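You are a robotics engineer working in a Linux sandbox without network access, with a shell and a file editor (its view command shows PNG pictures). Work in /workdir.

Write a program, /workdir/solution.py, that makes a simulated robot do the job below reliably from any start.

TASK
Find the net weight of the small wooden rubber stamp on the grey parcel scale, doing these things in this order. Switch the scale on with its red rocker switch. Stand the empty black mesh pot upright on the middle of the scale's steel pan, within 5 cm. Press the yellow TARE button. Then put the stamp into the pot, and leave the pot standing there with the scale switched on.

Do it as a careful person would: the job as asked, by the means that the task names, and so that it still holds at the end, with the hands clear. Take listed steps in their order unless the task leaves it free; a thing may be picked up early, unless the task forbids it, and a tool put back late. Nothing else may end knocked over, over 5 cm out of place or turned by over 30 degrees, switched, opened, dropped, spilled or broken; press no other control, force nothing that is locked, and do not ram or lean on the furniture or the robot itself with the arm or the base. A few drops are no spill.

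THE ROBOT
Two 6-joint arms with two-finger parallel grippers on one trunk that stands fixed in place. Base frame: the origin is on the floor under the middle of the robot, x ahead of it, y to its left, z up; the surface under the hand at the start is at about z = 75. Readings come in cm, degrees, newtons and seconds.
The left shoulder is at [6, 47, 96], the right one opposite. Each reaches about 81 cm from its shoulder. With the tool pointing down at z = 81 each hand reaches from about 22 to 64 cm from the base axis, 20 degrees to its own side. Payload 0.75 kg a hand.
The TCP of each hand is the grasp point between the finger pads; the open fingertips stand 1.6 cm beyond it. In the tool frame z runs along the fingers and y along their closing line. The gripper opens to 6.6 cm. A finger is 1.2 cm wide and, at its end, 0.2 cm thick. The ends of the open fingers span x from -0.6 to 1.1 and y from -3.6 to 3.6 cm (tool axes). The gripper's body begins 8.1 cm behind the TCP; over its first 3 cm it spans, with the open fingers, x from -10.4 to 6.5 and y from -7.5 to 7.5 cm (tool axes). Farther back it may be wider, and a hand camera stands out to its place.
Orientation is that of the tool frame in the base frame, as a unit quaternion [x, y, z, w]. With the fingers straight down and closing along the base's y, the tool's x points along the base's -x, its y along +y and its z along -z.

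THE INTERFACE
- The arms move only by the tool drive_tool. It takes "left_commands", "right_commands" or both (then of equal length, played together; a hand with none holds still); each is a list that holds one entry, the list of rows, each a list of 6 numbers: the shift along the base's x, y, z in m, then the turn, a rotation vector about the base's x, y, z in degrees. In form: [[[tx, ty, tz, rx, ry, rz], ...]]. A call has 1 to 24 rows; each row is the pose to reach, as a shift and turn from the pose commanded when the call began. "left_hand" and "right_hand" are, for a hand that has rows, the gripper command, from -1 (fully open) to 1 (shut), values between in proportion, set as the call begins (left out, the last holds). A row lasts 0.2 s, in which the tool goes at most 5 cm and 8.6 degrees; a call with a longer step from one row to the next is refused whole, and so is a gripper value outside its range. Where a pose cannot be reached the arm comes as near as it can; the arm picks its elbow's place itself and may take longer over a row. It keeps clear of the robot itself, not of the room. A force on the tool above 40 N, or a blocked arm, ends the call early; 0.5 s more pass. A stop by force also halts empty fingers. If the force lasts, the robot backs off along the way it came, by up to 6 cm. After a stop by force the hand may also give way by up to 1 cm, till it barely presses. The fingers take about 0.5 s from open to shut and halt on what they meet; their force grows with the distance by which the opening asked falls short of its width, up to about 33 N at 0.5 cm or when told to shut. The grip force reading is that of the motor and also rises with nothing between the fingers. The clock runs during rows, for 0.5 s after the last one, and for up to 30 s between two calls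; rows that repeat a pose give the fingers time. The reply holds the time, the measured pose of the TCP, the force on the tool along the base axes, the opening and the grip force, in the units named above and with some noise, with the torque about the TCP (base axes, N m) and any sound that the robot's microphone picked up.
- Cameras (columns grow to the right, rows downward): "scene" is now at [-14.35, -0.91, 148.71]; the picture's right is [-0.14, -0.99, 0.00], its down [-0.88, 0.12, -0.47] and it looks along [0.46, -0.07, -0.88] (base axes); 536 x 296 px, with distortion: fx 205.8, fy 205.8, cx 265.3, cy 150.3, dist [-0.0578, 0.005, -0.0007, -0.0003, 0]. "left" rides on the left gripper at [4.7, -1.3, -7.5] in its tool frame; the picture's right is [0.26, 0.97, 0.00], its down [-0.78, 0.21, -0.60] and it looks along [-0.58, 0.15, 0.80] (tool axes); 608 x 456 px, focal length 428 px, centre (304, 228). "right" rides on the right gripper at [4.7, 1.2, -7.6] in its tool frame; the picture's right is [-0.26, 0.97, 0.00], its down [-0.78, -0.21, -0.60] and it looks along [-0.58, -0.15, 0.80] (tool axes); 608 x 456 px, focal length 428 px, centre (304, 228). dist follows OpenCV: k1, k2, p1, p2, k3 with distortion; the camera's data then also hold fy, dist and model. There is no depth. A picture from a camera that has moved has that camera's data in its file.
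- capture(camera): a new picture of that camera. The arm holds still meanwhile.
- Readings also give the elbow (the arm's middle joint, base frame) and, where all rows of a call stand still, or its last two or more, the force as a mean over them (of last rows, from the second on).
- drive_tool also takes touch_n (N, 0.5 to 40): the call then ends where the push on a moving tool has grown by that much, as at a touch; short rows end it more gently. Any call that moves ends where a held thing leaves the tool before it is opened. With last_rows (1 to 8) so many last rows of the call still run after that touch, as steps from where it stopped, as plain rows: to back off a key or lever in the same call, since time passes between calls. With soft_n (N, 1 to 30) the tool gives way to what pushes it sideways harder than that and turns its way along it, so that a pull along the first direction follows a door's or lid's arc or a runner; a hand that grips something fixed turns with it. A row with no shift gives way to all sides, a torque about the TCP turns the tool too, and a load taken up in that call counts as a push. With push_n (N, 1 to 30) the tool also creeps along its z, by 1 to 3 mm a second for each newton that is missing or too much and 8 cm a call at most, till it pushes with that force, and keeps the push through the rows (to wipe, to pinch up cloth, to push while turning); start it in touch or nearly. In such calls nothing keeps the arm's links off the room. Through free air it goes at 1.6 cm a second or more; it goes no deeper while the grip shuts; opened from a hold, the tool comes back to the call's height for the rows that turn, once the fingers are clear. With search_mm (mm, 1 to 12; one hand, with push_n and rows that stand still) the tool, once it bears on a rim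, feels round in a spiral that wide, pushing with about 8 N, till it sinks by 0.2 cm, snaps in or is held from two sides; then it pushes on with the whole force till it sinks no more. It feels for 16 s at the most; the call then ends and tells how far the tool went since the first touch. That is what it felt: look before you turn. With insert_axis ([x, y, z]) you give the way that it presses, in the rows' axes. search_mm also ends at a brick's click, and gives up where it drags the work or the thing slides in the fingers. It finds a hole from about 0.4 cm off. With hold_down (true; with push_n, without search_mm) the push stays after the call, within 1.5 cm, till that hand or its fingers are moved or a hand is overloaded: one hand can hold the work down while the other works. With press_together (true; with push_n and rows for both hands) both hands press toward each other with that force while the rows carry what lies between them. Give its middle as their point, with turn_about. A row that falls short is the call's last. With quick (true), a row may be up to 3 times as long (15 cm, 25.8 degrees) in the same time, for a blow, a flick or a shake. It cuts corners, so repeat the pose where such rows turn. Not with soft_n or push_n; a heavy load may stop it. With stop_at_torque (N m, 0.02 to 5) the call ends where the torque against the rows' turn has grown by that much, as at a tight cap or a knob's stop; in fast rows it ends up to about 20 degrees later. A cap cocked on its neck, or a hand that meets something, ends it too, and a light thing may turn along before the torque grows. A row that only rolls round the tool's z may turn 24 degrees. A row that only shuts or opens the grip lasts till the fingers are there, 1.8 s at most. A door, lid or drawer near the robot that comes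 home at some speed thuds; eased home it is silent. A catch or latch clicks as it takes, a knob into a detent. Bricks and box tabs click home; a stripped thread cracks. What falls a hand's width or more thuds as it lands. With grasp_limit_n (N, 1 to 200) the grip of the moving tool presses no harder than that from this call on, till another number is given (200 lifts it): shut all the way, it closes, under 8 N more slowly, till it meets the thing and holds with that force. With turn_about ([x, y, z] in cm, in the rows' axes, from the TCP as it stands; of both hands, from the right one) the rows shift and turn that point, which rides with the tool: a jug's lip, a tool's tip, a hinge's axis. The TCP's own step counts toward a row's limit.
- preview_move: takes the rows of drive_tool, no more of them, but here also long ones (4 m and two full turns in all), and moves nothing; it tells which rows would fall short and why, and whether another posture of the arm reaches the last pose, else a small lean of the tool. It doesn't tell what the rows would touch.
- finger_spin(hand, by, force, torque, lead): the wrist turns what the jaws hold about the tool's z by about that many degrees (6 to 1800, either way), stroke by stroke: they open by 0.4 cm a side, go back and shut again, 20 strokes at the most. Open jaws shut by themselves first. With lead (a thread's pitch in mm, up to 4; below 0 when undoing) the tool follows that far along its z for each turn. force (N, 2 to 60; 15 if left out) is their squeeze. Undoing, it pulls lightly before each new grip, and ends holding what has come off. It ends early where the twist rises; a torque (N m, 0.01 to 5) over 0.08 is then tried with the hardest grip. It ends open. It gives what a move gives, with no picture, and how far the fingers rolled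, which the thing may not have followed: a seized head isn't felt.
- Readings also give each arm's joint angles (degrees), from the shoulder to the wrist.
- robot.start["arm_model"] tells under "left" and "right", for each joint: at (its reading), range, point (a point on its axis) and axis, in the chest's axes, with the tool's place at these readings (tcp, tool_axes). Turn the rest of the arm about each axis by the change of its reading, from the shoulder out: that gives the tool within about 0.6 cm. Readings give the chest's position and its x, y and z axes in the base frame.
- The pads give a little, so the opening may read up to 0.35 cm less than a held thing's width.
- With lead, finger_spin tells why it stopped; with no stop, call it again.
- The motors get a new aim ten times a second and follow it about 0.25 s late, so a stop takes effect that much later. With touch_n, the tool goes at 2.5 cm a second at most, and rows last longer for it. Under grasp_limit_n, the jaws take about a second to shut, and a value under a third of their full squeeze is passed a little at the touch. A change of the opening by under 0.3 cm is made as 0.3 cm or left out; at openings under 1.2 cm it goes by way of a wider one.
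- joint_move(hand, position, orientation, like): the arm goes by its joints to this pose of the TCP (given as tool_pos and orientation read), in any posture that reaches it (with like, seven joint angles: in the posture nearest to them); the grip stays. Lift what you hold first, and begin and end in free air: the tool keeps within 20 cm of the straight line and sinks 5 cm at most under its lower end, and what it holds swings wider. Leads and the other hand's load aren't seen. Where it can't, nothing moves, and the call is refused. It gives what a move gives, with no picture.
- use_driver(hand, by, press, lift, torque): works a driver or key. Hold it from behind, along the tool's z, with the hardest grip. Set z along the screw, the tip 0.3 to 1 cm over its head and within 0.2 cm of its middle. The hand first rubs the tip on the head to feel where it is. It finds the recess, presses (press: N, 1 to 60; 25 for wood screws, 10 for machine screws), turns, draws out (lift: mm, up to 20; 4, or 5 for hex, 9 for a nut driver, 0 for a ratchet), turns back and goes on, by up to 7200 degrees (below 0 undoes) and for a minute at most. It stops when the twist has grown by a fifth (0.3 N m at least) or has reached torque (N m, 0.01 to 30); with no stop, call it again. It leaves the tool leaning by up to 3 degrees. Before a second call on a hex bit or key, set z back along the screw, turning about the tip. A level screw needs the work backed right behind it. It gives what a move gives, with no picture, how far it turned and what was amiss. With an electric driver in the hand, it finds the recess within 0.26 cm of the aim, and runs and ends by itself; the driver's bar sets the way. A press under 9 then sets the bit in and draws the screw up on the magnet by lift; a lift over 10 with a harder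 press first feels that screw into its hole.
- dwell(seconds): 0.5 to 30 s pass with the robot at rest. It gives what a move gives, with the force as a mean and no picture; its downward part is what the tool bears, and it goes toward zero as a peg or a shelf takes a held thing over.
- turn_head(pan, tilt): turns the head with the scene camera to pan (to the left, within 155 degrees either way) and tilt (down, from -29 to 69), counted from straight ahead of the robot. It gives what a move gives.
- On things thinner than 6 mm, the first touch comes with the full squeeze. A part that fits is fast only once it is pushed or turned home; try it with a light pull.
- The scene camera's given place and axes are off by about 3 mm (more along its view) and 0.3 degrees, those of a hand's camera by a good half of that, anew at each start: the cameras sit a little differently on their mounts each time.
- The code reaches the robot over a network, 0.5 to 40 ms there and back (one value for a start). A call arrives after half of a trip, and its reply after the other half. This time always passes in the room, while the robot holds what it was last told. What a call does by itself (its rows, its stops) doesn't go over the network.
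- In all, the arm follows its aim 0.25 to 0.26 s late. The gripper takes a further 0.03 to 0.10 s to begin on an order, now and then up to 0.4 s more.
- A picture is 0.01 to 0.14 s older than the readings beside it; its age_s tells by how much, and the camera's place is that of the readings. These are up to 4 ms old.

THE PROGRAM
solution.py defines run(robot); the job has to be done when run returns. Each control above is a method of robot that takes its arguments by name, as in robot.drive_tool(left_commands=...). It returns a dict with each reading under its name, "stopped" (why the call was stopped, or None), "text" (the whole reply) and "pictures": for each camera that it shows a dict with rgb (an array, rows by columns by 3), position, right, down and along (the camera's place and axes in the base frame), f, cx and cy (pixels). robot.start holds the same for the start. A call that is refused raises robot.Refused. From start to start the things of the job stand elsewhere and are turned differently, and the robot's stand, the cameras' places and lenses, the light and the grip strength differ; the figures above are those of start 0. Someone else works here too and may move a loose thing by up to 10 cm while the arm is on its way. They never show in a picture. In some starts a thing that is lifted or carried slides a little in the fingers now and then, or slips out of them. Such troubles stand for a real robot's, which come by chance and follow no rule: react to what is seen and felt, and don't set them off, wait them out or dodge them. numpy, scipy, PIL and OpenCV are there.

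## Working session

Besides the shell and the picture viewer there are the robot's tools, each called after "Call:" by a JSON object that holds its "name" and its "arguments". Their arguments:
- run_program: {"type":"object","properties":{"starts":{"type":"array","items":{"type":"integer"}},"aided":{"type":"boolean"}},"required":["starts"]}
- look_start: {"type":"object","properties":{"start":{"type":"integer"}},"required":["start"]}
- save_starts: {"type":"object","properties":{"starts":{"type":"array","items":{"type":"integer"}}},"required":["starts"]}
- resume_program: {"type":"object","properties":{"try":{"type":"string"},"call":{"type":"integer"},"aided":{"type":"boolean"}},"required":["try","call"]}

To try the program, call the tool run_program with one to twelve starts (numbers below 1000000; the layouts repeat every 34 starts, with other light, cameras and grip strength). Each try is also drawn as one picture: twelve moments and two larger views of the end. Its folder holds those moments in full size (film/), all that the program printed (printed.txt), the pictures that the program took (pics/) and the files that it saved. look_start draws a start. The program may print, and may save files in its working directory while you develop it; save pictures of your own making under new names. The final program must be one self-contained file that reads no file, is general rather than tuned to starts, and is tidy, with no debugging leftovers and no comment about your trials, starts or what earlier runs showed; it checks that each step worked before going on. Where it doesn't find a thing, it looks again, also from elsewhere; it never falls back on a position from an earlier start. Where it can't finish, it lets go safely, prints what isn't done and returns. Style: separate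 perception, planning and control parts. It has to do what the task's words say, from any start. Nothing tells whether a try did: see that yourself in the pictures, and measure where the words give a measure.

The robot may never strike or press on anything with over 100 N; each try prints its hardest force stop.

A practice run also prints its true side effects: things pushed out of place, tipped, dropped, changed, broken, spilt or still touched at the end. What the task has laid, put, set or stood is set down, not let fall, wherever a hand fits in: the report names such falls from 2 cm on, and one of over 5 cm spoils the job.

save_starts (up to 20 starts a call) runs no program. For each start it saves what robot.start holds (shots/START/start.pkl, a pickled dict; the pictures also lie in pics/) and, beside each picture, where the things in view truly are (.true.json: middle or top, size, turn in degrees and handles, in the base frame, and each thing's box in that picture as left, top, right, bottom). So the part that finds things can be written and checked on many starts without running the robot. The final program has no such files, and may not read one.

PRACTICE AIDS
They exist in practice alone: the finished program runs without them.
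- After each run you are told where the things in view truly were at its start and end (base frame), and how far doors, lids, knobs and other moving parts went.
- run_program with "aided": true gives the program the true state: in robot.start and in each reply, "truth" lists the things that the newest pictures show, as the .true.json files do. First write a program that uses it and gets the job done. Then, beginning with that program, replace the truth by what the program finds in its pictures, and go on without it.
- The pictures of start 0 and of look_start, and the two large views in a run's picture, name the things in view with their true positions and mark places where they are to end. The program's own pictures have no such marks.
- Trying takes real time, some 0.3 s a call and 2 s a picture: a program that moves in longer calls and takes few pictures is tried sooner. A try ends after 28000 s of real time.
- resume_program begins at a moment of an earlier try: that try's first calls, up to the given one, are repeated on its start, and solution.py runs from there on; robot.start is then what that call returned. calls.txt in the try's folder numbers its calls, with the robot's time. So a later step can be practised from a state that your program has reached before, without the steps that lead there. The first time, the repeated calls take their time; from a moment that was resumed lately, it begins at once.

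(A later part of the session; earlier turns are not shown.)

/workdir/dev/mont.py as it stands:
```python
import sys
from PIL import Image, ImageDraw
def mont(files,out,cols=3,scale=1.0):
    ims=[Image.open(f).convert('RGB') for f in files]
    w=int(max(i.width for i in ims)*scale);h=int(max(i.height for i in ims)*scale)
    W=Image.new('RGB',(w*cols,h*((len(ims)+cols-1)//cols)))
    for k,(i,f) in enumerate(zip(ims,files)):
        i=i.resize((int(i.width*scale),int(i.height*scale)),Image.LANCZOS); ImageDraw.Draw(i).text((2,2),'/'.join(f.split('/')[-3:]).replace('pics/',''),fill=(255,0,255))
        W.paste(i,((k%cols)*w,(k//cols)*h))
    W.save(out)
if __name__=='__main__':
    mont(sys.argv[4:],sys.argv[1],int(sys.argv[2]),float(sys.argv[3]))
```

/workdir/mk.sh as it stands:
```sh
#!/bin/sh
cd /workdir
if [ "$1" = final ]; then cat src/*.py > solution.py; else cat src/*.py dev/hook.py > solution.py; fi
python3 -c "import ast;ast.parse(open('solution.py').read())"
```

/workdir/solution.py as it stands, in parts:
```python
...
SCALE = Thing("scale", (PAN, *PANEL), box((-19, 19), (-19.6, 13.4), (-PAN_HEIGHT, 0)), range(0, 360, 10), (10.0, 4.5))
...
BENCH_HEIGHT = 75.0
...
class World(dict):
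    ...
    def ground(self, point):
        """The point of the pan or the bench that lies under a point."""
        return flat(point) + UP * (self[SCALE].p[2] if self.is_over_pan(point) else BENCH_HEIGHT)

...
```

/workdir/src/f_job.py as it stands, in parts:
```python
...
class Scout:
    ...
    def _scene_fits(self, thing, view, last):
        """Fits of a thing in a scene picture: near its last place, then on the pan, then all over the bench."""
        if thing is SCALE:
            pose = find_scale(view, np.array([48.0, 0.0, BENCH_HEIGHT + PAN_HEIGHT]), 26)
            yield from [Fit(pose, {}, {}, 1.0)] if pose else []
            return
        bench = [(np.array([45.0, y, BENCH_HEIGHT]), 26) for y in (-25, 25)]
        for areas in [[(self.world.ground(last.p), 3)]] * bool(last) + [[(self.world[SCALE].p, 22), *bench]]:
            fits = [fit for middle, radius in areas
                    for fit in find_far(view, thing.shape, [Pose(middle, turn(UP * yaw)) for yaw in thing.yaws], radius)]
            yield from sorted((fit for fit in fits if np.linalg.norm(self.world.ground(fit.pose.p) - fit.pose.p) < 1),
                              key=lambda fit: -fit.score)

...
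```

Call:
{"name": "run_program", "arguments": {"starts": [1,6,12,5], "aided": true}}

```text
start 1: the program ran to its end; ended at 7 s after 4 calls; force stops 0; side effects: none; picture: runs/008_start1/film.png
truly, at the start (base frame, cm): scale switch middle [59.7, -7.6, 79.5], turned to -8.0 degrees (shut -8.0, open 8.0); pen pot middle [34.5, -18.7, 79.9], turned 18.0 degrees; scale platter top [46.5, 8.4, 80.8], turned 2.0 degrees; tare button middle [53.2, -7.8, 79.5], slid to -0.0 (shut 0.0, open 0.3); rubber stamp middle [33.9, 39.4, 78.7], turned 164.0 degrees; pen pot top [34.5, -18.7, 75.4], turned 18.0 degrees; parcel scale middle [46.6, 5.4, 77.9], turned 2.0 degrees
truly, at the end (base frame, cm): scale switch middle [59.7, -7.6, 79.5], turned to -8.0 degrees (shut -8.0, open 8.0); pen pot middle [34.5, -18.7, 79.9], turned 18.0 degrees; scale platter top [46.5, 8.4, 80.8], turned 2.0 degrees; tare button middle [53.2, -7.8, 79.5], slid to -0.0 (shut 0.0, open 0.3); rubber stamp middle [33.9, 39.4, 78.7], turned 164.0 degrees; pen pot top [34.5, -18.7, 75.4], turned 18.0 degrees; marker pen middle [45.0, 50.0, 75.9], turned -90.0 degrees
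truly, parts that move: scale switch turns from -8 (shut) to 8 (open) degrees: -8 at the start, -8 to -8 on the way, -8 at the end; tare button slides from 0 (shut) to 3 (open) mm: -0 at the start, -0 to -0 on the way, -0 at the end
 ~~~~~~~~~~~~~~^^
  File "solution.py", line 1279, in run
    self.scout.locate(SCALE, POT)
    ~~~~~~~~~~~~~~~~~^^^^^^^^^^^^
  File "solution.py", line 1382, in _locate
    try: _lo(self,*things)
         ~~~^^^^^^^^^^^^^^
  File "solution.py", line 998, in locate
    self.world[thing] = self._search(thing, view, last)
                        ~~~~~~~~~~~~^^^^^^^^^^^^^^^^^^^
  File "solution.py", line 1004, in _search
    for fit in self._scene_fits(thing, view, last):
               ~~~~~~~~~~~~~~~~^^^^^^^^^^^^^^^^^^^
  File "solution.py", line 1390, in _fits
    for f in _sf(self,thing,view,last):
             ~~~^^^^^^^^^^^^^^^^^^^^^^
  File "solution.py", line 1022, in _scene_fits
    for areas in [[(self.world.ground(last.p), 3)]] * bool(last) + [[(self.world[SCALE].p, 22), *bench]]:
                                      ^^^^^^
AttributeError: 'NoneType' object has no attribute 'p'

start 6: the program ran to its end; ended at 7 s after 4 calls; force stops 0; side effects: none; picture: runs/008_start6/film.png
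truly, at the start (base frame, cm): scale switch middle [37.0, 5.2, 79.6], turned to -8.0 degrees (shut -8.0, open 8.0); pen pot middle [46.5, -29.8, 79.9], turned 177.0 degrees; scale platter top [56.5, -1.9, 81.0], turned -148.0 degrees; tare button middle [42.5, 8.7, 79.6], slid to -0.0 (shut 0.0, open 0.3); rubber stamp middle [40.3, 34.4, 78.7], turned -91.0 degrees; parcel scale middle [54.9, 0.7, 78.1], turned -148.0 degrees; sleeve snippet middle [60.8, 28.6, 75.1], turned -90.0 degrees
truly, at the end (base frame, cm): scale switch middle [37.0, 5.2, 79.6], turned to -8.0 degrees (shut -8.0, open 8.0); pen pot middle [46.5, -29.8, 79.9], turned 177.0 degrees; scale platter top [56.5, -1.9, 81.0], turned -148.0 degrees; tare button middle [42.5, 8.7, 79.6], slid to -0.0 (shut 0.0, open 0.3); rubber stamp middle [40.3, 34.4, 78.7], turned -91.0 degrees; pen pot top [46.5, -29.8, 75.4], turned 177.0 degrees; marker pen middle [45.0, 50.0, 75.9], turned -90.0 degrees
truly, parts that move: scale switch turns from -8 (shut) to 8 (open) degrees: -8 at the start, -8 to -8 on the way, -8 at the end; tare button slides from 0 (shut) to 3 (open) mm: -0 at the start, -0 to -0 on the way, -0 at the end
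 ~~~~~~~~~~~~~~^^
  File "solution.py", line 1279, in run
    self.scout.locate(SCALE, POT)
    ~~~~~~~~~~~~~~~~~^^^^^^^^^^^^
  File "solution.py", line 1382, in _locate
    try: _lo(self,*things)
         ~~~^^^^^^^^^^^^^^
  File "solution.py", line 998, in locate
    self.world[thing] = self._search(thing, view, last)
                        ~~~~~~~~~~~~^^^^^^^^^^^^^^^^^^^
  File "solution.py", line 1004, in _search
    for fit in self._scene_fits(thing, view, last):
               ~~~~~~~~~~~~~~~~^^^^^^^^^^^^^^^^^^^
  File "solution.py", line 1390, in _fits
    for f in _sf(self,thing,view,last):
             ~~~^^^^^^^^^^^^^^^^^^^^^^
  File "solution.py", line 1022, in _scene_fits
    for areas in [[(self.world.ground(last.p), 3)]] * bool(last) + [[(self.world[SCALE].p, 22), *bench]]:
                                      ^^^^^^
AttributeError: 'NoneType' object has no attribute 'p'

start 12: the program ran to its end; ended at 7 s after 4 calls; force stops 0; side effects: none; picture: runs/008_start12/film.png
truly, at the start (base frame, cm): scale switch middle [43.2, 17.7, 79.6], turned to -8.0 degrees (shut -8.0, open 8.0); pen pot middle [56.0, -28.8, 79.9], turned 169.0 degrees; scale platter top [58.3, 3.6, 81.0], turned -171.0 degrees; tare button middle [49.6, 18.8, 79.6], slid to -0.0 (shut 0.0, open 0.3); rubber stamp middle [44.3, 41.5, 78.7], turned 47.0 degrees; pen pot top [56.0, -28.8, 75.4], turned 169.0 degrees; parcel scale middle [57.9, 6.6, 78.1], turned -171.0 degrees
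truly, at the end (base frame, cm): scale switch middle [43.2, 17.7, 79.6], turned to -8.0 degrees (shut -8.0, open 8.0); pen pot middle [56.0, -28.8, 79.9], turned 169.0 degrees; scale platter top [58.3, 3.6, 81.0], turned -171.0 degrees; tare button middle [49.6, 18.8, 79.6], slid to -0.0 (shut 0.0, open 0.3); rubber stamp middle [44.3, 41.5, 78.7], turned 47.0 degrees; pen pot top [56.0, -28.8, 75.4], turned 169.0 degrees; marker pen middle [45.0, 55.0, 75.9], turned -90.0 degrees
truly, parts that move: scale switch turns from -8 (shut) to 8 (open) degrees: -8 at the start, -8 to -8 on the way, -8 at the end; tare button slides from 0 (shut) to 3 (open) mm: -0 at the start, -0 to -0 on the way, -0 at the end
 ~~~~~~~~~~~~~~^^
  File "solution.py", line 1279, in run
    self.scout.locate(SCALE, POT)
    ~~~~~~~~~~~~~~~~~^^^^^^^^^^^^
  File "solution.py", line 1382, in _locate
    try: _lo(self,*things)
         ~~~^^^^^^^^^^^^^^
  File "solution.py", line 998, in locate
    self.world[thing] = self._search(thing, view, last)
                        ~~~~~~~~~~~~^^^^^^^^^^^^^^^^^^^
  File "solution.py", line 1004, in _search
    for fit in self._scene_fits(thing, view, last):
               ~~~~~~~~~~~~~~~~^^^^^^^^^^^^^^^^^^^
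  File "solution.py", line 1390, in _fits
    for f in _sf(self,thing,view,last):
             ~~~^^^^^^^^^^^^^^^^^^^^^^
  File "solution.py", line 1022, in _scene_fits
    for areas in [[(self.world.ground(last.p), 3)]] * bool(last) + [[(self.world[SCALE].p, 22), *bench]]:
                                      ^^^^^^
AttributeError: 'NoneType' object has no attribute 'p'

start 5: the program ran to its end; ended at 8 s after 4 calls; force stops 0; side effects: none; picture: runs/008_start5/film.png
truly, at the start (base frame, cm): pen pot middle [40.1, -35.7, 79.9], turned 119.0 degrees; scale platter top [50.6, 0.4, 80.8], turned -2.0 degrees; rubber stamp middle [40.7, 24.0, 78.7], turned -77.0 degrees; pen pot top [40.1, -35.7, 75.4], turned 119.0 degrees; parcel scale middle [50.5, -2.6, 77.9], turned -2.0 degrees
truly, at the end (base frame, cm): pen pot middle [40.1, -35.7, 79.9], turned 119.0 degrees; scale platter top [50.6, 0.4, 80.8], turned -2.0 degrees; rubber stamp middle [40.7, 24.0, 78.7], turned -77.0 degrees; marker pen middle [50.0, 45.0, 75.9], turned -90.0 degrees
 ~~~~~~~~~~~~~~^^
  File "solution.py", line 1279, in run
    self.scout.locate(SCALE, POT)
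    ~~~~~~~~~~~~~~~~~^^^^^^^^^^^^
  File "solution.py", line 1382, in _locate
    try: _lo(self,*things)
         ~~~^^^^^^^^^^^^^^
  File "solution.py", line 998, in locate
    self.world[thing] = self._search(thing, view, last)
                        ~~~~~~~~~~~~^^^^^^^^^^^^^^^^^^^
  File "solution.py", line 1004, in _search
    for fit in self._scene_fits(thing, view, last):
               ~~~~~~~~~~~~~~~~^^^^^^^^^^^^^^^^^^^
  File "solution.py", line 1390, in _fits
    for f in _sf(self,thing,view,last):
             ~~~^^^^^^^^^^^^^^^^^^^^^^
  File "solution.py", line 1022, in _scene_fits
    for areas in [[(self.world.ground(last.p), 3)]] * bool(last) + [[(self.world[SCALE].p, 22), *bench]]:
                                      ^^^^^^
AttributeError: 'NoneType' object has no attribute 'p'
```

```bash
cd /workdir && python3 - <<'EOF'
s=open('src/f_job.py').read()
s=s.replace('''        bench = [(np.array([45.0, y, BENCH_HEIGHT]), 26) for y in (-25, 25)]
        for areas in [[(self.world.ground(last.p), 3)]] * bool(last) + [[(self.world[SCALE].p, 22), *bench]]:
''','''        near = [(self.world.ground(last.p), 3)] if last else []
        wide = [(self.world[SCALE].p, 22)] + [(np.array([45.0, y, BENCH_HEIGHT]), 26) for y in (-25, 25)]
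        for areas in (near, wide):
''')
open('src/f_job.py','w').write(s)
EOF
./mk.sh; python3 -m pyflakes solution.py 2>&1 | head
```

```text
python3.13: No module named pyflakes
```

Call:
{"name": "run_program", "arguments": {"starts": [1,6,12], "aided": true}}

```text
start 1: the program ran to its end; ended at 323 s after 225 calls; force stops 1, the hardest at 40 N; side effects: none; picture: runs/009_start1/film.png
truly, at the start (base frame, cm): scale switch middle [59.7, -7.6, 79.5], turned to -8.0 degrees (shut -8.0, open 8.0); pen pot middle [34.5, -18.7, 79.9], turned 18.0 degrees; scale platter top [46.5, 8.4, 80.8], turned 2.0 degrees; tare button middle [53.2, -7.8, 79.5], slid to -0.0 (shut 0.0, open 0.3); rubber stamp middle [33.9, 39.4, 78.7], turned 164.0 degrees; pen pot top [34.5, -18.7, 75.4], turned 18.0 degrees; parcel scale middle [46.6, 5.4, 77.9], turned 2.0 degrees
truly, at the end (base frame, cm): scale switch middle [59.7, -7.6, 79.5], turned to 8.0 degrees (shut -8.0, open 8.0); pen pot middle [46.1, 7.9, 85.7], turned 36.0 degrees; tare button middle [53.2, -7.8, 79.5], slid to -0.0 (shut 0.0, open 0.3); rubber stamp middle [46.3, 7.8, 84.9], turned 126.0 degrees; pen pot top [46.1, 7.9, 81.2], turned 36.0 degrees; marker pen middle [45.0, 50.0, 75.9], turned -90.0 degrees
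truly, parts that move: scale switch turns from -8 (shut) to 8 (open) degrees: -8 at the start, -8 to 8 on the way, 8 at the end; tare button slides from 0 (shut) to 3 (open) mm: -0 at the start, -0 to 1.8 on the way, -0 at the end; pressure roller turns from 0 (shut) to 360 (open) degrees: 0 at the start, 0 to 0 on the way, 0 at the end; tape hub turns from 0 (shut) to 360 (open) degrees: 0 at the start, 0 to 0 on the way, 0 at the end; tape brake turns from 0 (shut) to 7 (open) degrees: -0 at the start, -0 to -0 on the way, -0 at the end
Setback: the right arm was stopped (stopped in row 4 (right hand): the force on the tool passed its limit at 40 N (the readings are from after the stop); the commanded pose is now the measured one).
Setback: the pot isn't where it was seen.
The stamp's net weight is 35 g.

start 6: the program ran to its end; ended at 213 s after 148 calls; force stops 0; side effects: none; picture: runs/009_start6/film.png
truly, at the start (base frame, cm): scale switch middle [37.0, 5.2, 79.6], turned to -8.0 degrees (shut -8.0, open 8.0); pen pot middle [46.5, -29.8, 79.9], turned 177.0 degrees; scale platter top [56.5, -1.9, 81.0], turned -148.0 degrees; tare button middle [42.5, 8.7, 79.6], slid to -0.0 (shut 0.0, open 0.3); rubber stamp middle [40.3, 34.4, 78.7], turned -91.0 degrees; parcel scale middle [54.9, 0.7, 78.1], turned -148.0 degrees; sleeve snippet middle [60.8, 28.6, 75.1], turned -90.0 degrees
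truly, at the end (base frame, cm): scale switch middle [37.0, 5.2, 79.6], turned to 8.0 degrees (shut -8.0, open 8.0); pen pot middle [53.6, 0.1, 85.9], turned -156.0 degrees; scale platter top [56.5, -1.9, 81.0], turned -148.0 degrees; tare button middle [42.5, 8.7, 79.6], slid to -0.0 (shut 0.0, open 0.3); rubber stamp middle [53.8, -0.3, 85.1], turned -120.0 degrees; pen pot top [53.6, 0.1, 81.4], turned -156.0 degrees; marker pen middle [45.0, 50.0, 75.9], turned -90.0 degrees
truly, parts that move: scale switch turns from -8 (shut) to 8 (open) degrees: -8 at the start, -8 to 8 on the way, 8 at the end; tare button slides from 0 (shut) to 3 (open) mm: -0 at the start, -0 to 2.3 on the way, -0 at the end; pressure roller turns from 0 (shut) to 360 (open) degrees: 0 at the start, 0 to 0 on the way, 0 at the end; tape hub turns from 0 (shut) to 360 (open) degrees: 0 at the start, 0 to 0 on the way, 0 at the end
The stamp's net weight is 35 g.

start 12: the program ran to its end; ended at 497 s after 346 calls; force stops 9, the hardest at 43 N; side effects: none; picture: runs/009_start12/film.png
truly, at the start (base frame, cm): scale switch middle [43.2, 17.7, 79.6], turned to -8.0 degrees (shut -8.0, open 8.0); pen pot middle [56.0, -28.8, 79.9], turned 169.0 degrees; scale platter top [58.3, 3.6, 81.0], turned -171.0 degrees; tare button middle [49.6, 18.8, 79.6], slid to -0.0 (shut 0.0, open 0.3); rubber stamp middle [44.3, 41.5, 78.7], turned 47.0 degrees; pen pot top [56.0, -28.8, 75.4], turned 169.0 degrees; parcel scale middle [57.9, 6.6, 78.1], turned -171.0 degrees
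truly, at the end (base frame, cm): scale switch middle [43.1, 17.7, 79.6], turned to 8.0 degrees (shut -8.0, open 8.0); pen pot middle [55.4, -29.9, 79.9], turned 163.0 degrees; scale platter top [58.3, 3.6, 81.0], turned -171.0 degrees; tare button middle [49.6, 18.8, 79.6], slid to -0.0 (shut 0.0, open 0.3); rubber stamp middle [44.3, 41.5, 78.7], turned 47.0 degrees; pen pot top [55.4, -29.9, 75.4], turned 163.0 degrees; marker pen middle [45.0, 55.0, 75.9], turned -90.0 degrees
truly, parts that move: scale switch turns from -8 (shut) to 8 (open) degrees: -8 at the start, -8 to 8 on the way, 8 at the end; tare button slides from 0 (shut) to 3 (open) mm: -0 at the start, -0 to -0 on the way, -0 at the end; pressure roller turns from 0 (shut) to 360 (open) degrees: 0 at the start, 0 to 0 on the way, 0 at the end; tape hub turns from 0 (shut) to 360 (open) degrees: 0 at the start, 0 to 0 on the way, 0 at the end; tape brake turns from 0 (shut) to 7 (open) degrees: -0 at the start, -0 to -0 on the way, -0 at the end
Setback: the right arm was stopped (stopped in row 3 (right hand): the force on the tool passed its limit at 40 N (the readings are from after the stop); the commanded pose is now the measured one).
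Setback: the right arm was stopped (stopped in row 3 (right hand): the force on the tool passed its limit at 40 N (the readings are from after the stop); the commanded pose is now the measured one).
Setback: the right arm was stopped (stopped in row 2 (right hand): the force on the tool passed its limit at 40 N (the readings are from after the stop); the commanded pose is now the measured one).
Setback: the right arm was stopped (stopped in row 3 (right hand): the force on the tool passed its limit at 40 N (the readings are from after the stop); the commanded pose is now the measured one).
Setback: the right arm was stopped (stopped in row 3 (right hand): the force on the tool passed its limit at 40 N (the readings are from after the stop); the commanded pose is now the measured one).
Setback: the right arm was stopped (stopped in row 3 (right hand): the force on the tool passed its limit at 43 N (the readings are from after the stop); the commanded pose is now the measured one).
Setback: the right arm was stopped (stopped in row 3 (right hand): the force on the tool passed its limit at 40 N (the readings are from after the stop); the commanded pose is now the measured one).
Setback: the right arm can't get to its place.
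Setback: the right arm was stopped (stopped in row 3 (right hand): the force on the tool passed its limit at 40 N (the readings are from after the stop); the commanded pose is now the measured one).
Setback: the right arm was stopped (stopped in row 2 (right hand): the force on the tool passed its limit at 40 N (the readings are from after the stop); the commanded pose is now the measured one).
Not done: standing the pot on the middle of the pan.
Not done: pressing TARE.
Not done: putting the stamp into the pot.
```

```bash
cd /workdir && grep -n -B14 -A3 "SETBACK" runs/009_start1/trace.txt | cut -c1-170 | head -70; echo ======; sed -n '38,110p' runs/009_start12/trace.txt | cut -c1-170
```

```text
85-   -> p [ 34.21 -19.78  74.87] correction [-0.42  0.29  0.06] tilt 32 q [ 45.  21. 125. -72.  13. -87.]
86- #59 t=92.4 r n=3 d=[-0.46 -0.06  1.06]  -> [35.48, -23.43, 83.32] F [11.5, 8.8, -7.8] op 6.55 0.1 e126 
87- #60 t=93.5 r n=3 d=[-0.19 -0.1  -0.01]  -> [35.26, -23.51, 83.37] F [9.2, 9.6, -7.5] op 6.55 0.2 e126 
88- #61 t=95.1 r n=3 d=[0. 0. 0.] g=1.00 -> [35.23, -23.54, 83.47] F [7.0, 6.8, -0.6] op 0.81 32.9 e126 
89- #62 t=97.0 r n=7 d=[0.18 0.15 8.8 ]  -> [35.16, -23.66, 91.53] F [2.0, 0.1, -13.0] op 0.39 32.3 e121 
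90-fit007_foot find_held #63 score 0.58 rim 1.00/0.26 foot 0.19/0.48 p [ 35.48 -19.05  83.07] lean 11.0 true [34.6, -18.7, 88.4] tilt 13
91-   HELD [-2.92 -4.31  8.12] moved [ 1.44 -0.41  0.84] turned [ 2.78 10.86  2.44]
92- #64 t=102.5 r n=24 d=[11.51 25.48  4.53]  -> [47.15, 2.15, 97.05] F [4.7, 5.6, 5.9] op 0.39 32.9 e16 
93- #65 t=103.8 r n=4 d=[ 0.66  1.48 -5.53]  -> [47.7, 3.59, 91.39] F [-1.5, -2.0, 3.2] op 0.39 33.2 e18 
94- #66 t=105.1 r n=4 d=[-0.16 -0.32 -0.11]  -> [47.52, 3.27, 90.66] F [8.9, 11.6, 5.2] op 0.39 32.5 e20 
95- #67 t=106.5 r n=4 d=[ 0.04 -0.04  0.54]  -> [47.5, 3.32, 90.67] F [7.5, 10.5, 3.0] op 0.39 33.1 e20 
96- #68 t=107.8 r n=4 d=[ 0.13 -0.15  0.53]  -> [47.48, 3.22, 90.51] F [12.7, 17.2, 0.1] op 0.39 32.3 e20 
97- #69 t=109.1 r n=4 d=[0.09 0.05 0.77]  -> [47.39, 3.12, 90.65] F [-6.1, -7.5, -6.2] op 0.39 32.7 e20 
98- #70 t=110.4 r n=4 d=[0.17 0.11 0.56]  -> [47.57, 3.32, 90.67] F [-8.8, -11.0, -3.6] op 0.39 33.3 e20 stopped in row 4 (right hand): the force on the tool passed its l
99:SETBACK the right arm was stopped (stopped in row 4 (right hand): the force on the tool passed its limit at 40 N (the readings are from after the stop); the commanded 
100-PRINT Setback: the right arm was stopped (stopped in row 4 (right hand): the force on the tool passed its limit at 40 N (the readings are from after the stop); the co
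101- #71 t=111.5 l n=3 d=[0. 0. 0.] g=-1.00 -> [28.97, 44.38, 105.51] F [-2.6, 0.0, -2.8] op 6.61 0.1 e104  stops so far: 1, the hardest at 40 N
102- #72 t=112.6 l n=3 d=[0. 0. 0.] g=-1.00 -> [28.97, 44.38, 105.51] F [-2.2, 1.2, -1.6] op 6.61 0.0 e104  stops so far: 1, the hardest at 40 N
--
127- #95 t=144.2 r n=6 d=[-0.17 -0.16  8.44]  -> [36.28, -22.88, 96.94] F [0.5, 0.1, -9.4] op 6.61 0.1 e104  stops so far: 1, the hardest at 40 N
128- #96 t=145.4 r n=3 d=[0. 0. 0.] g=-1.00 -> [36.28, -22.87, 96.94] F [0.9, 0.6, -9.4] op 6.61 0.1 e104  stops so far: 1, the hardest at 40 N
129- #97 t=148.1 r n=11 d=[ -7.48 -21.26   7.99]  -> [29.01, -43.76, 105.75] F [2.8, 1.9, -7.8] op 6.61 0.1 e104  stops so far: 1, the hardest at 40 N
130-   scene pot 0.79 [ 34.5  -19.14  74.99]
131-LOCATED scale [46.71  8.13 80.8 ] lean 0 yaw 1 true [46.5, 8.4, 80.8] None 2.0
132-LOCATED pot [ 34.5  -19.14  74.99] lean 0 yaw 1 true [34.1, -18.7, 79.9] 0 25.0
133-   scene stamp 1.00 [34.44 39.26 75.  ]
134-LOCATED stamp [34.44 39.26 75.  ] lean 0 yaw 165 true [33.9, 39.4, 78.7] 0 164.0
135- #100 t=151.8 r n=11 d=[ 6.57 20.97 -9.48]  -> [35.53, -22.99, 97.16] F [1.8, 1.5, 7.2] op 6.61 0.1 e114  stops so far: 1, the hardest at 40 N
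136- #101 t=153.1 r n=4 d=[-0.03  0.04 -2.9 ]  -> [35.59, -22.92, 94.37] F [1.8, 0.4, 7.6] op 6.61 0.0 e117  stops so far: 1, the hardest at 40 N
137-fit010_foot find_close #102 score 0.79 rim 0.74/0.89 foot 0.86/1.00 p [ 33.52 -19.46  74.67] lean 2.9 true [34.1, -18.7, 79.9] tilt 0
138-   -> p [ 34.49 -19.62  74.56] correction [-0.89 -2.55  0.05] tilt 35 q [  46.    4.  117.  -27.   31. -135.]
139- #103 t=154.9 r n=5 d=[ 0.04 -0.7  -6.39]  -> [35.53, -23.47, 87.94] F [0.1, 3.0, 7.6] op 6.61 0.1 e122  stops so far: 1, the hardest at 40 N
140-fit011_foot find_close #104 score 0.14 rim 0.16/0.82 foot 0.12/1.00 p [ 35.39 -19.45  73.  ] lean 5.1 true [34.6, -25.7, 79.9] tilt 0
141:SETBACK the pot isn't where it was seen
142-PRINT Setback: the pot isn't where it was seen.
143- #105 t=156.2 l n=3 d=[0. 0. 0.] g=-1.00 -> [28.97, 44.38, 105.52] F [-2.5, 0.2, -1.9] op 6.61 0.1 e104  stops so far: 1, the hardest at 40 N
144- #106 t=157.4 l n=3 d=[0. 0. 0.] g=-1.00 -> [28.97, 44.38, 105.52] F [-2.8, 0.3, -2.5] op 6.61 0.1 e104  stops so far: 1, the hardest at 40 N
======
 #22 t=35.8 l n=3 d=[-0.06  0.06 -0.42]  -> [41.79, 17.72, 81.85] F [2.4, -1.8, 6.2] op 0.0 25.2 e91 
 #23 t=36.9 l n=3 d=[ 0.    0.02 -0.28]  -> [41.85, 17.67, 81.85] F [0.5, -1.6, 9.3] op 0.0 25.3 e91 
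 #24 t=38.1 l n=3 d=[ 0.01  0.01 -0.24]  -> [41.88, 17.63, 81.8] F [2.0, -1.7, 12.3] op 0.0 25.6 e91 
 #25 t=39.2 l n=3 d=[-0.02  0.02 -0.28]  -> [41.86, 17.63, 81.51] F [3.9, -3.4, 14.7] op 0.0 25.2 e91  heard: click
 #26 t=40.7 l n=5 d=[ 0.38 -0.14  7.56]  -> [41.51, 17.94, 86.52] F [-1.9, 1.2, -9.7] op 0.0 25.3 e89 
 #27 t=42.2 l n=3 d=[0. 0. 0.] g=-1.00 -> [41.57, 17.98, 86.63] F [-2.8, 1.8, -8.6] op 6.54 0.1 e89 
 #28 t=44.3 l n=7 d=[-0.12  0.17 10.39]  -> [41.81, 17.79, 96.95] F [0.2, -0.3, -10.6] op 6.54 0.2 e78 
 #29 t=46.4 l n=8 d=[15.02  0.36 -1.04]  -> [56.63, 18.12, 97.17] F [-17.0, 9.5, -3.5] op 6.54 0.0 e62 
 #30 t=48.0 l n=5 d=[-0.25  0.28 -5.28]  -> [56.77, 18.32, 92.54] F [3.7, -2.4, 6.3] op 6.54 0.1 e68 
fit003_display find_close #31 score 1.00 pan 1.00/0.11 rocker 1.00/0.21 tare 1.00/1.00 display 1.00/1.00 p [58.44  3.85 80.96] lean 1.7 true [58.3, 3.6, 81.0] tilt None
   -> p [58.79  3.82 81.06] correction [ 2.35  0.08 -0.02] tilt 29 q [ -29.   41.   68.    0.   42. -163.]
LCD '0' shown 1.00
 #32 t=49.9 l n=4 d=[ 0.27 -0.16  6.62]  -> [56.9, 18.26, 96.27] F [-2.2, 0.8, -8.6] op 6.54 0.0 e62 
 #33 t=53.2 l n=14 d=[-28.24  25.85   8.05]  -> [29.16, 44.04, 107.2] F [11.0, -1.4, 6.0] op 6.54 0.1 e101 
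   scene pot 0.66 [ 54.91 -28.52  75.  ]
   scene pot 0.42 [ 56.4  -29.05  74.99]
   scene pot 0.25 [ 57.39 -30.61  74.99]
   scene pot 0.66 [ 54.9  -28.49  75.  ]
   scene pot 0.66 [ 71.07 -10.76  75.01]
   scene pot 0.55 [41.52 17.67 75.  ]
   scene pot 0.52 [ 57.53 -43.12  74.99]
   scene pot 0.46 [35.86 16.92 75.  ]
   scene pot 0.40 [38.94 17.28 75.  ]
   scene pot 0.69 [ 54.79 -28.57  75.  ]
   scene pot 0.39 [ 56.28 -29.42  75.  ]
   scene pot 0.31 [ 53.45 -30.75  75.  ]
   scene pot 0.69 [ 54.78 -28.57  75.  ]
   scene pot 0.56 [ 70.95 -10.65  75.  ]
   scene pot 0.54 [ 71.13 -12.82  75.01]
   scene pot 0.45 [41.1  17.65 75.  ]
   scene pot 0.41 [35.82 16.82 75.  ]
   scene pot 0.36 [38.99 17.01 75.  ]
   scene pot 0.63 [ 55.23 -28.5   75.  ]
   scene pot 0.45 [ 56.65 -29.27  74.99]
   scene pot 0.27 [ 52.51 -29.14  75.  ]
   scene pot 0.63 [ 55.23 -28.53  75.  ]
   scene pot 0.58 [ 71.08 -10.72  75.01]
   scene pot 0.54 [ 57.31 -43.18  75.01]
   scene pot 0.40 [41.1  17.34 75.  ]
   scene pot 0.40 [36.15 16.84 75.  ]
   scene pot 0.39 [39.78 17.01 75.  ]
 #40 t=61.3 r n=10 d=[18.41 17.02 -8.67]  -> [47.08, -27.23, 97.05] F [-22.2, -9.2, -6.0] op 6.6 0.1 e52 
   -> p [ 55.29 -29.02  75.36] correction [-1.35 -3.12 -0.01] tilt 12 q [ 24.  42.  52.   5. 100.  23.]
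LOCATED scale [57.57  3.55 80.76] lean 0 yaw -171 true [58.3, 3.6, 81.0] None -171.0
LOCATED pot [ 55.29 -29.02  75.36] lean 0 yaw -1 true [56.0, -28.8, 79.9] 0 169.0
 #44 t=68.7 r n=10 d=[-18.48 -17.05   8.58]  -> [29.12, -44.05, 105.9] F [11.5, 3.0, 5.4] op 6.6 0.1 e102 
   scene stamp 1.00 [43.9  41.16 75.  ]
LOCATED stamp [43.9  41.16 75.  ] lean 0 yaw 48 true [44.3, 41.5, 78.7] 0 47.0
 #47 t=77.4 r n=24 d=[23.23  9.87 -8.34]  -> [51.53, -34.56, 97.15] F [-13.2, -5.7, -2.2] op 6.6 0.1 e94 
 #48 t=78.9 r n=5 d=[ 2.68  1.66 -1.03]  -> [54.39, -32.79, 96.26] F [-8.1, -3.1, 1.3] op 6.6 0.0 e91 
 #49 t=80.0 r n=3 d=[ 0.15 -0.31 -2.37]  -> [54.86, -32.76, 94.39] F [3.3, 2.2, 7.7] op 6.6 0.0 e93 
fit004_foot find_close #50 score 0.80 rim 0.80/1.00 foot 0.81/1.00 p [ 56.59 -30.72  74.13] lean 0.5 true [56.0, -28.8, 79.9] tilt 0
   -> p [ 56.41 -30.7   74.12] correction [-1.29 -2.62 -0.01] tilt 41 q [  22.   25.   93.  -31.   31. -132.]
 #51 t=81.8 r n=5 d=[ 0.89 -1.84 -7.44]  -> [55.68, -34.76, 86.86] F [3.1, 1.8, 5.1] op 6.6 0.1 e98 
 #52 t=82.9 r n=3 d=[0.36 0.45 1.8 ]  -> [55.47, -34.51, 86.71] F [4.1, 1.7, -4.9] op 6.6 0.1 e98 
 #53 t=84.1 r n=3 d=[ 0.5  -0.14  0.84]  -> [55.94, -34.63, 87.39] F [3.4, 2.4, -5.4] op 6.6 0.2 e97 
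fit005_foot find_close #54 score 0.83 rim 0.80/0.78 foot 0.87/1.00 p [ 57.22 -31.13  74.2 ] lean 1.6 true [56.0, -28.8, 79.9] tilt 0
   -> p [ 56.98 -30.86  74.26] correction [-0.08 -1.58 -0.02] tilt 41 q [  19.   32.   97.  -46.   19. -116.]
 #55 t=86.0 r n=6 d=[-0.16 -0.   -6.61]  -> [56.73, -34.57, 83.93] F [-4.6, -2.0, 12.8] op 6.56 0.0 e98 
 #56 t=87.2 r n=3 d=[ 0.03 -0.26 -1.04]  -> [56.88, -34.6, 83.83] F [-15.6, -3.7, 19.4] op 6.58 0.0 e98 
 #57 t=88.3 r n=3 d=[-0.62 -0.1  -1.33]  -> [57.03, -34.64, 83.95] F [-9.5, -6.5, 27.4] op 6.56 0.1 e98 
 #58 t=89.6 r n=3 d=[-0.56 -0.1  -1.28]  -> [56.81, -34.67, 83.64] F [-1.5, 0.4, -1.2] op 6.6 0.2 e97 stopped in row 3 (right hand): the force on the tool passed its limi
SETBACK the right arm was stopped (stopped in row 3 (right hand): the force on the tool passed its limit at 40 N (the readings are from after the stop); the commanded pos
PRINT Setback: the right arm was stopped (stopped in row 3 (right hand): the force on the tool passed its limit at 40 N (the readings are from after the stop); the comman
 #59 t=90.8 l n=3 d=[0. 0. 0.] g=-0.98 -> [29.08, 44.04, 107.21] F [0.5, 0.9, -2.0] op 6.54 0.0 e101  stops so far: 1, the hardest at 40 N
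 #60 t=91.9 l n=3 d=[0. 0. 0.] g=-1.00 -> [29.08, 44.04, 107.21] F [-0.5, -0.4, -1.3] op 6.54 0.1 e101  stops so far: 1, the hardest at 40 N
 #61 t=93.0 r n=3 d=[0. 0. 0.] g=-1.00 -> [56.81, -34.67, 83.63] F [-1.3, -0.3, -0.2] op 6.6 0.0 e97  stops so far: 1, the hardest at 40 N
 #62 t=95.1 r n=8 d=[ 0.06 -0.   14.31]  -> [56.96, -34.69, 96.7] F [-1.2, -1.5, -9.6] op 6.6 0.1 e89  stops so far: 1, the hardest at 40 N
 #63 t=96.3 r n=3 d=[0. 0. 0.] g=-1.00 -> [56.96, -34.69, 96.7] F [-1.3, -0.9, -9.5] op 6.6 0.1 e89  stops so far: 1, the hardest at 40 N
 #64 t=99.0 r n=11 d=[-28.28  -9.51   7.75]  -> [29.29, -43.92, 106.59] F [11.1, 2.2, 5.1] op 6.6 0.0 e101  stops so far: 1, the hardest at 40 N
   scene pot 0.67 [ 54.87 -28.45  75.  ]
   scene pot 0.40 [ 56.39 -29.05  75.  ]
   scene pot 0.32 [ 57.31 -30.65  75.  ]
```

```bash
cd /workdir && sed -n '74,86p' runs/009_start1/trace.txt | cut -c1-170; python3 dev/mont.py m0.png 4 0.6 runs/009_start12/fit00[4-7]*.jpg runs/009_start1/fit00[4-7]*.jpg; grep -c . runs/009_start12/trace.txt; grep -B2 SETBACK runs/009_start12/trace.txt | cut -c1-130 | grep -v "^--"
```

```text
 #49 t=82.4 r n=3 d=[0.21 0.36 0.29]  -> [35.44, -23.78, 88.19] F [-8.8, -10.0, 1.7] op 6.55 0.0 e122 
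 #50 t=83.5 r n=3 d=[0.31 0.51 0.88]  -> [35.67, -23.48, 88.48] F [-4.6, -4.8, -3.7] op 6.55 0.1 e121 
fit005_foot find_close #51 score 0.89 rim 0.89/0.79 foot 0.90/1.00 p [ 34.9  -19.67  74.65] lean 1.2 true [34.5, -18.7, 79.9] tilt 0
   -> p [ 34.62 -19.74  74.65] correction [-0.88 -0.67  0.06] tilt 32 q [  45.   12.  121.  -34.   21. -126.]
 #52 t=85.5 r n=6 d=[-0.42 -0.34 -6.27]  -> [35.83, -23.17, 83.52] F [0.8, 1.5, 6.6] op 6.55 0.1 e125 
 #53 t=86.6 r n=3 d=[-0.07 -0.39 -0.43]  -> [35.9, -23.17, 83.47] F [2.6, 3.6, 8.7] op 6.55 0.1 e125 
 #54 t=87.7 r n=3 d=[-0.2  -0.32 -0.38]  -> [35.38, -23.68, 82.5] F [1.6, 1.7, 3.0] op 6.55 0.1 e125 
 #55 t=88.9 r n=3 d=[0.6  0.39 1.37]  -> [35.28, -23.9, 82.43] F [2.4, 5.4, -4.6] op 6.55 0.0 e125 
 #56 t=90.0 r n=3 d=[0.38 0.5  0.67]  -> [35.66, -23.64, 83.05] F [-0.3, 1.7, -3.9] op 6.55 0.1 e125 
 #57 t=91.1 r n=3 d=[-0.21 -0.08 -0.98]  -> [35.73, -23.55, 83.08] F [-6.4, -10.6, 3.5] op 6.55 0.2 e125 
fit006_foot find_close #58 score 0.66 rim 0.59/0.55 foot 0.76/0.77 p [ 34.34 -19.84  74.82] lean 1.1 true [33.7, -18.7, 79.9] tilt 0
   -> p [ 34.21 -19.78  74.87] correction [-0.42  0.29  0.06] tilt 32 q [ 45.  21. 125. -72.  13. -87.]
 #59 t=92.4 r n=3 d=[-0.46 -0.06  1.06]  -> [35.48, -23.43, 83.32] F [11.5, 8.8, -7.8] op 6.55 0.1 e126 
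638
 #57 t=88.3 r n=3 d=[-0.62 -0.1  -1.33]  -> [57.03, -34.64, 83.95] F [-9.5, -6.5, 27.4] op 6.56 0.1 e98 
 #58 t=89.6 r n=3 d=[-0.56 -0.1  -1.28]  -> [56.81, -34.67, 83.64] F [-1.5, 0.4, -1.2] op 6.6 0.2 e97 stopped in row 3 (right hand
SETBACK the right arm was stopped (stopped in row 3 (right hand): the force on the tool passed its limit at 40 N (the readings are
 #86 t=133.5 r n=3 d=[-0.56 -0.22 -1.16]  -> [54.07, -25.99, 84.45] F [-15.0, -0.8, 33.2] op 6.56 0.1 e97  stops so far: 1, the ha
 #87 t=134.4 r n=3 d=[-0.29 -0.25 -1.03]  -> [54.1, -26.01, 84.35] F [-1.3, 0.4, 0.7] op 6.6 0.1 e97 stopped in row 3 (right hand)
SETBACK the right arm was stopped (stopped in row 3 (right hand): the force on the tool passed its limit at 40 N (the readings are
 #116 t=179.3 r n=3 d=[-0.36  0.01 -1.13]  -> [56.46, -34.48, 83.79] F [-14.3, -6.9, 34.1] op 6.56 0.1 e98  stops so far: 2, the h
 #117 t=180.2 r n=3 d=[-0.27 -0.27 -1.15]  -> [56.49, -34.52, 83.67] F [1.4, 0.4, -0.8] op 6.6 0.1 e98 stopped in row 2 (right han
SETBACK the right arm was stopped (stopped in row 2 (right hand): the force on the tool passed its limit at 40 N (the readings are
 #145 t=223.7 r n=3 d=[-0.65 -0.21 -1.31]  -> [53.87, -26.1, 84.46] F [-11.9, -1.4, 31.4] op 6.6 0.0 e98  stops so far: 3, the har
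 #146 t=224.7 r n=3 d=[-0.43 -0.15 -1.12]  -> [53.85, -26.12, 84.38] F [-3.8, -0.2, 0.5] op 6.58 0.1 e97 stopped in row 3 (right h
SETBACK the right arm was stopped (stopped in row 3 (right hand): the force on the tool passed its limit at 40 N (the readings are
 #176 t=266.1 r n=3 d=[-0.34  0.06 -1.02]  -> [53.91, -26.14, 84.45] F [-13.3, -4.5, 31.5] op 6.6 0.1 e97  stops so far: 4, the ha
 #177 t=267.1 r n=3 d=[-0.39 -0.08 -0.97]  -> [53.95, -26.11, 84.37] F [2.3, 1.6, -1.7] op 6.6 0.1 e97 stopped in row 3 (right han
SETBACK the right arm was stopped (stopped in row 3 (right hand): the force on the tool passed its limit at 40 N (the readings are
 #207 t=306.7 r n=3 d=[-0.36 -0.02 -0.91]  -> [53.9, -26.2, 84.47] F [-11.3, -2.1, 34.1] op 6.6 0.1 e98  stops so far: 5, the hard
 #208 t=307.7 r n=3 d=[-0.38  0.02 -1.02]  -> [53.91, -26.2, 84.38] F [-2.4, 0.1, 0.5] op 6.58 0.2 e98 stopped in row 3 (right han
SETBACK the right arm was stopped (stopped in row 3 (right hand): the force on the tool passed its limit at 43 N (the readings are
 #247 t=359.6 r n=3 d=[-0.23  0.05 -0.43]  -> [54.03, -26.19, 84.59] F [-8.5, 0.3, 36.1] op 6.49 0.1 e95  stops so far: 6, the har
 #248 t=361.1 r n=3 d=[-0.25 -0.02 -0.45]  -> [53.93, -26.18, 84.34] F [-3.5, 0.5, -0.3] op 6.58 0.1 e95 stopped in row 3 (right h
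SETBACK the right arm was stopped (stopped in row 3 (right hand): the force on the tool passed its limit at 40 N (the readings are
 #279 t=404.1 r n=3 d=[-0.39  0.05 -0.86]  -> [54.0, -26.42, 84.52] F [9.4, 1.4, 33.0] op 6.6 0.0 e98  stops so far: 7, the hardes
 #280 t=405.2 r n=3 d=[-0.52 -0.12 -1.05]  -> [53.84, -26.47, 84.41] F [5.1, -1.5, 36.6] op 6.6 0.1 e98  stops so far: 7, the hard
SETBACK the right arm can't get to its place
 #313 t=451.6 r n=3 d=[-0.33 -0.13 -1.1 ]  -> [53.54, -27.0, 84.7] F [-11.1, -1.3, 33.7] op 6.58 0.0 e99  stops so far: 7, the har
 #314 t=452.6 r n=3 d=[-0.44 -0.19 -1.31]  -> [53.42, -27.01, 84.43] F [-2.8, 0.7, 0.3] op 6.6 0.1 e99 stopped in row 3 (right han
SETBACK the right arm was stopped (stopped in row 3 (right hand): the force on the tool passed its limit at 40 N (the readings are
 #339 t=486.7 r n=3 d=[-0.45 -0.02 -1.08]  -> [53.54, -27.16, 84.49] F [-12.7, -3.5, 34.0] op 6.6 0.1 e99  stops so far: 8, the ha
 #340 t=487.6 r n=3 d=[-0.44  0.01 -1.09]  -> [53.53, -27.13, 84.41] F [1.5, 0.7, -2.1] op 6.6 0.0 e99 stopped in row 2 (right han
SETBACK the right arm was stopped (stopped in row 2 (right hand): the force on the tool passed its limit at 40 N (the readings are
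```

View /workdir/m0.png

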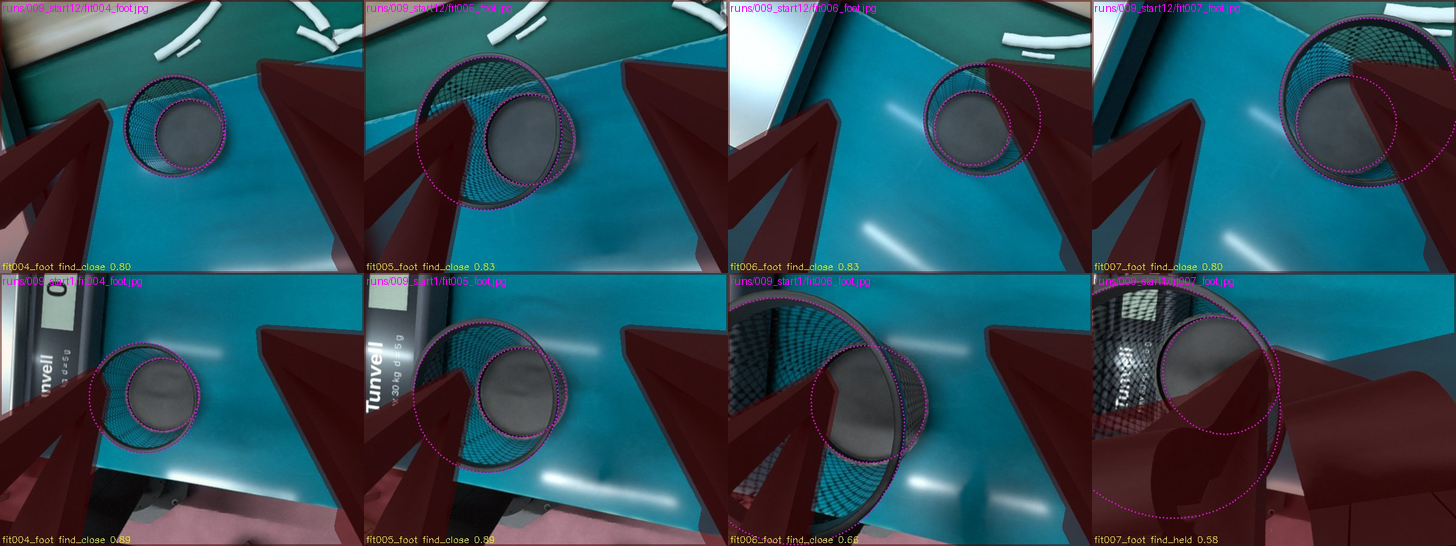

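```bash
cd /workdir && cat > solution.py <<'EOF'
import pickle
def run(robot):
    L=[('start',robot.start)]
    for c in ('right','scene'):
        L.append(('capture:'+c,robot.capture(camera=c)))
    pickle.dump(L,open('log.pkl','wb'))
EOF
grep -n "fit00[4-9]\|-> p" runs/009_start12/trace.txt | sed -n 4,24p | cut -c1-160
```

```text
48:   -> p [58.79  3.82 81.06] correction [ 2.35  0.08 -0.02] tilt 29 q [ -29.   41.   68.    0.   42. -163.]
80:   -> p [ 55.29 -29.02  75.36] correction [-1.35 -3.12 -0.01] tilt 12 q [ 24.  42.  52.   5. 100.  23.]
89:fit004_foot find_close #50 score 0.80 rim 0.80/1.00 foot 0.81/1.00 p [ 56.59 -30.72  74.13] lean 0.5 true [56.0, -28.8, 79.9] tilt 0
90:   -> p [ 56.41 -30.7   74.12] correction [-1.29 -2.62 -0.01] tilt 41 q [  22.   25.   93.  -31.   31. -132.]
94:fit005_foot find_close #54 score 0.83 rim 0.80/0.78 foot 0.87/1.00 p [ 57.22 -31.13  74.2 ] lean 1.6 true [56.0, -28.8, 79.9] tilt 0
95:   -> p [ 56.98 -30.86  74.26] correction [-0.08 -1.58 -0.02] tilt 41 q [  19.   32.   97.  -46.   19. -116.]
136:   -> p [ 56.29 -29.44  75.09] correction [-2.28 -3.98  0.  ] tilt 27 q [  11.   26.   80.    6.   51. -152.]
145:fit006_foot find_close #78 score 0.83 rim 0.88/0.62 foot 0.76/0.79 p [ 56.71 -28.76  74.84] lean 1.9 true [55.9, -28.8, 79.9] tilt 0
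146:   -> p [ 56.19 -29.14  74.81] correction [-3.4  -2.46  0.07] tilt 39 q [ 15.  27.  91.  40.  34. 126.]
150:fit007_foot find_close #82 score 0.80 rim 0.81/0.74 foot 0.77/0.65 p [ 56.73 -28.72  75.04] lean 0.9 true [55.9, -28.8, 79.9] tilt 0
151:   -> p [ 56.57 -28.84  75.03] correction [-3.96 -1.75  0.11] tilt 41 q [ 15.  33.  97.  62.  25. 102.]
193:   -> p [ 55.96 -29.49  75.1 ] correction [-0.97 -4.65 -0.04] tilt 28 q [ 28.  26.  81.   0.  49. 148.]
202:fit008_foot find_close #107 score 0.88 rim 0.98/1.00 foot 0.73/1.00 p [ 56.88 -30.64  74.72] lean 1.1 true [55.9, -28.9, 79.9] tilt 0
203:   -> p [ 56.55 -30.52  74.71] correction [-0.62 -3.66 -0.05] tilt 41 q [  21.   26.   91.  -28.   32. -134.]
208:fit009_foot find_close #112 score 0.85 rim 0.83/0.78 foot 0.88/1.00 p [ 57.14 -30.89  74.24] lean 1.8 true [55.9, -28.9, 79.9] tilt 0
209:   -> p [ 56.72 -30.79  74.23] correction [-0.19 -1.93 -0.05] tilt 40 q [  20.   32.   95.  -42.   23. -121.]
251:   -> p [ 56.11 -29.4   75.1 ] correction [-2.27 -3.99 -0.02] tilt 26 q [  11.   26.   80.    6.   52. -152.]
261:   -> p [ 56.24 -28.89  75.36] correction [-2.45 -3.32  0.  ] tilt 41 q [ 15.  26.  91.  40.  34. 126.]
266:   -> p [ 56.3  -28.93  74.92] correction [-3.75 -2.19  0.06] tilt 40 q [ 16.  33.  95.  54.  26. 110.]
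308:   -> p [ 55.78 -29.5   75.06] correction [-0.98 -4.68 -0.07] tilt 27 q [ 29.  26.  80.   1.  50. 148.]
317:   -> p [ 56.   -29.16  74.78] correction [-3.29 -2.49  0.04] tilt 39 q [ 16.  26.  91.  38.  34. 127.]
```

Call:
{"name": "resume_program", "arguments": {"try": "009_start12", "call": 56, "aided": true}}

```text
start 12: the program ran to its end; ended at 87 s after 2 calls; force stops 0; side effects: pen pot is still touched; picture: runs/010_start12/film.png
truly, at the start (base frame, cm): scale switch middle [43.2, 17.7, 79.6], turned to -8.0 degrees (shut -8.0, open 8.0); pen pot middle [56.0, -28.8, 79.9], turned 169.0 degrees; scale platter top [58.3, 3.6, 81.0], turned -171.0 degrees; tare button middle [49.6, 18.8, 79.6], slid to -0.0 (shut 0.0, open 0.3); rubber stamp middle [44.3, 41.5, 78.7], turned 47.0 degrees; pen pot top [56.0, -28.8, 75.4], turned 169.0 degrees; parcel scale middle [57.9, 6.6, 78.1], turned -171.0 degrees
truly, at the end (base frame, cm): scale switch middle [43.1, 17.7, 79.6], turned to 8.0 degrees (shut -8.0, open 8.0); pen pot middle [56.0, -28.8, 79.9], turned 169.0 degrees; scale platter top [58.3, 3.6, 81.0], turned -171.0 degrees; tare button middle [49.6, 18.8, 79.6], slid to -0.0 (shut 0.0, open 0.3); rubber stamp middle [44.3, 41.5, 78.7], turned 47.0 degrees; pen pot top [56.0, -28.8, 75.4], turned 169.0 degrees; sleeve offcut middle [66.3, -30.6, 74.5], turned -90.0 degrees; sleeve offcut middle [68.5, -30.9, 74.7], turned -90.0 degrees; marker pen middle [45.0, 55.0, 75.9], turned -90.0 degrees; new tape roll middle [91.5, -39.0, 77.7], turned -90.0 degrees; parcel scale middle [57.9, 6.6, 78.1], turned -171.0 degrees; used tape roll middle [87.0, -10.0, 78.3], turned -90.0 degrees; tape hub middle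 [87.0, -10.0, 77.6], turned to 0.0 degrees (shut 0.0, open 360.0); pressure roller middle [83.7, -2.2, 78.3], turned to 0.0 degrees (shut 0.0, open 360.0); new tape roll middle [92.5, -51.0, 77.7], turned -20.0 degrees; tape dispenser middle [87.2, -7.3, 78.3], turned -90.0 degrees
truly, parts that move: scale switch turns from -8 (shut) to 8 (open) degrees: -8 at the start, -8 to 8 on the way, 8 at the end; tare button slides from 0 (shut) to 3 (open) mm: -0 at the start, -0 to -0 on the way, -0 at the end; pressure roller turns from 0 (shut) to 360 (open) degrees: 0 at the start, 0 to 0 on the way, 0 at the end; tape hub turns from 0 (shut) to 360 (open) degrees: 0 at the start, 0 to 0 on the way, 0 at the end
```

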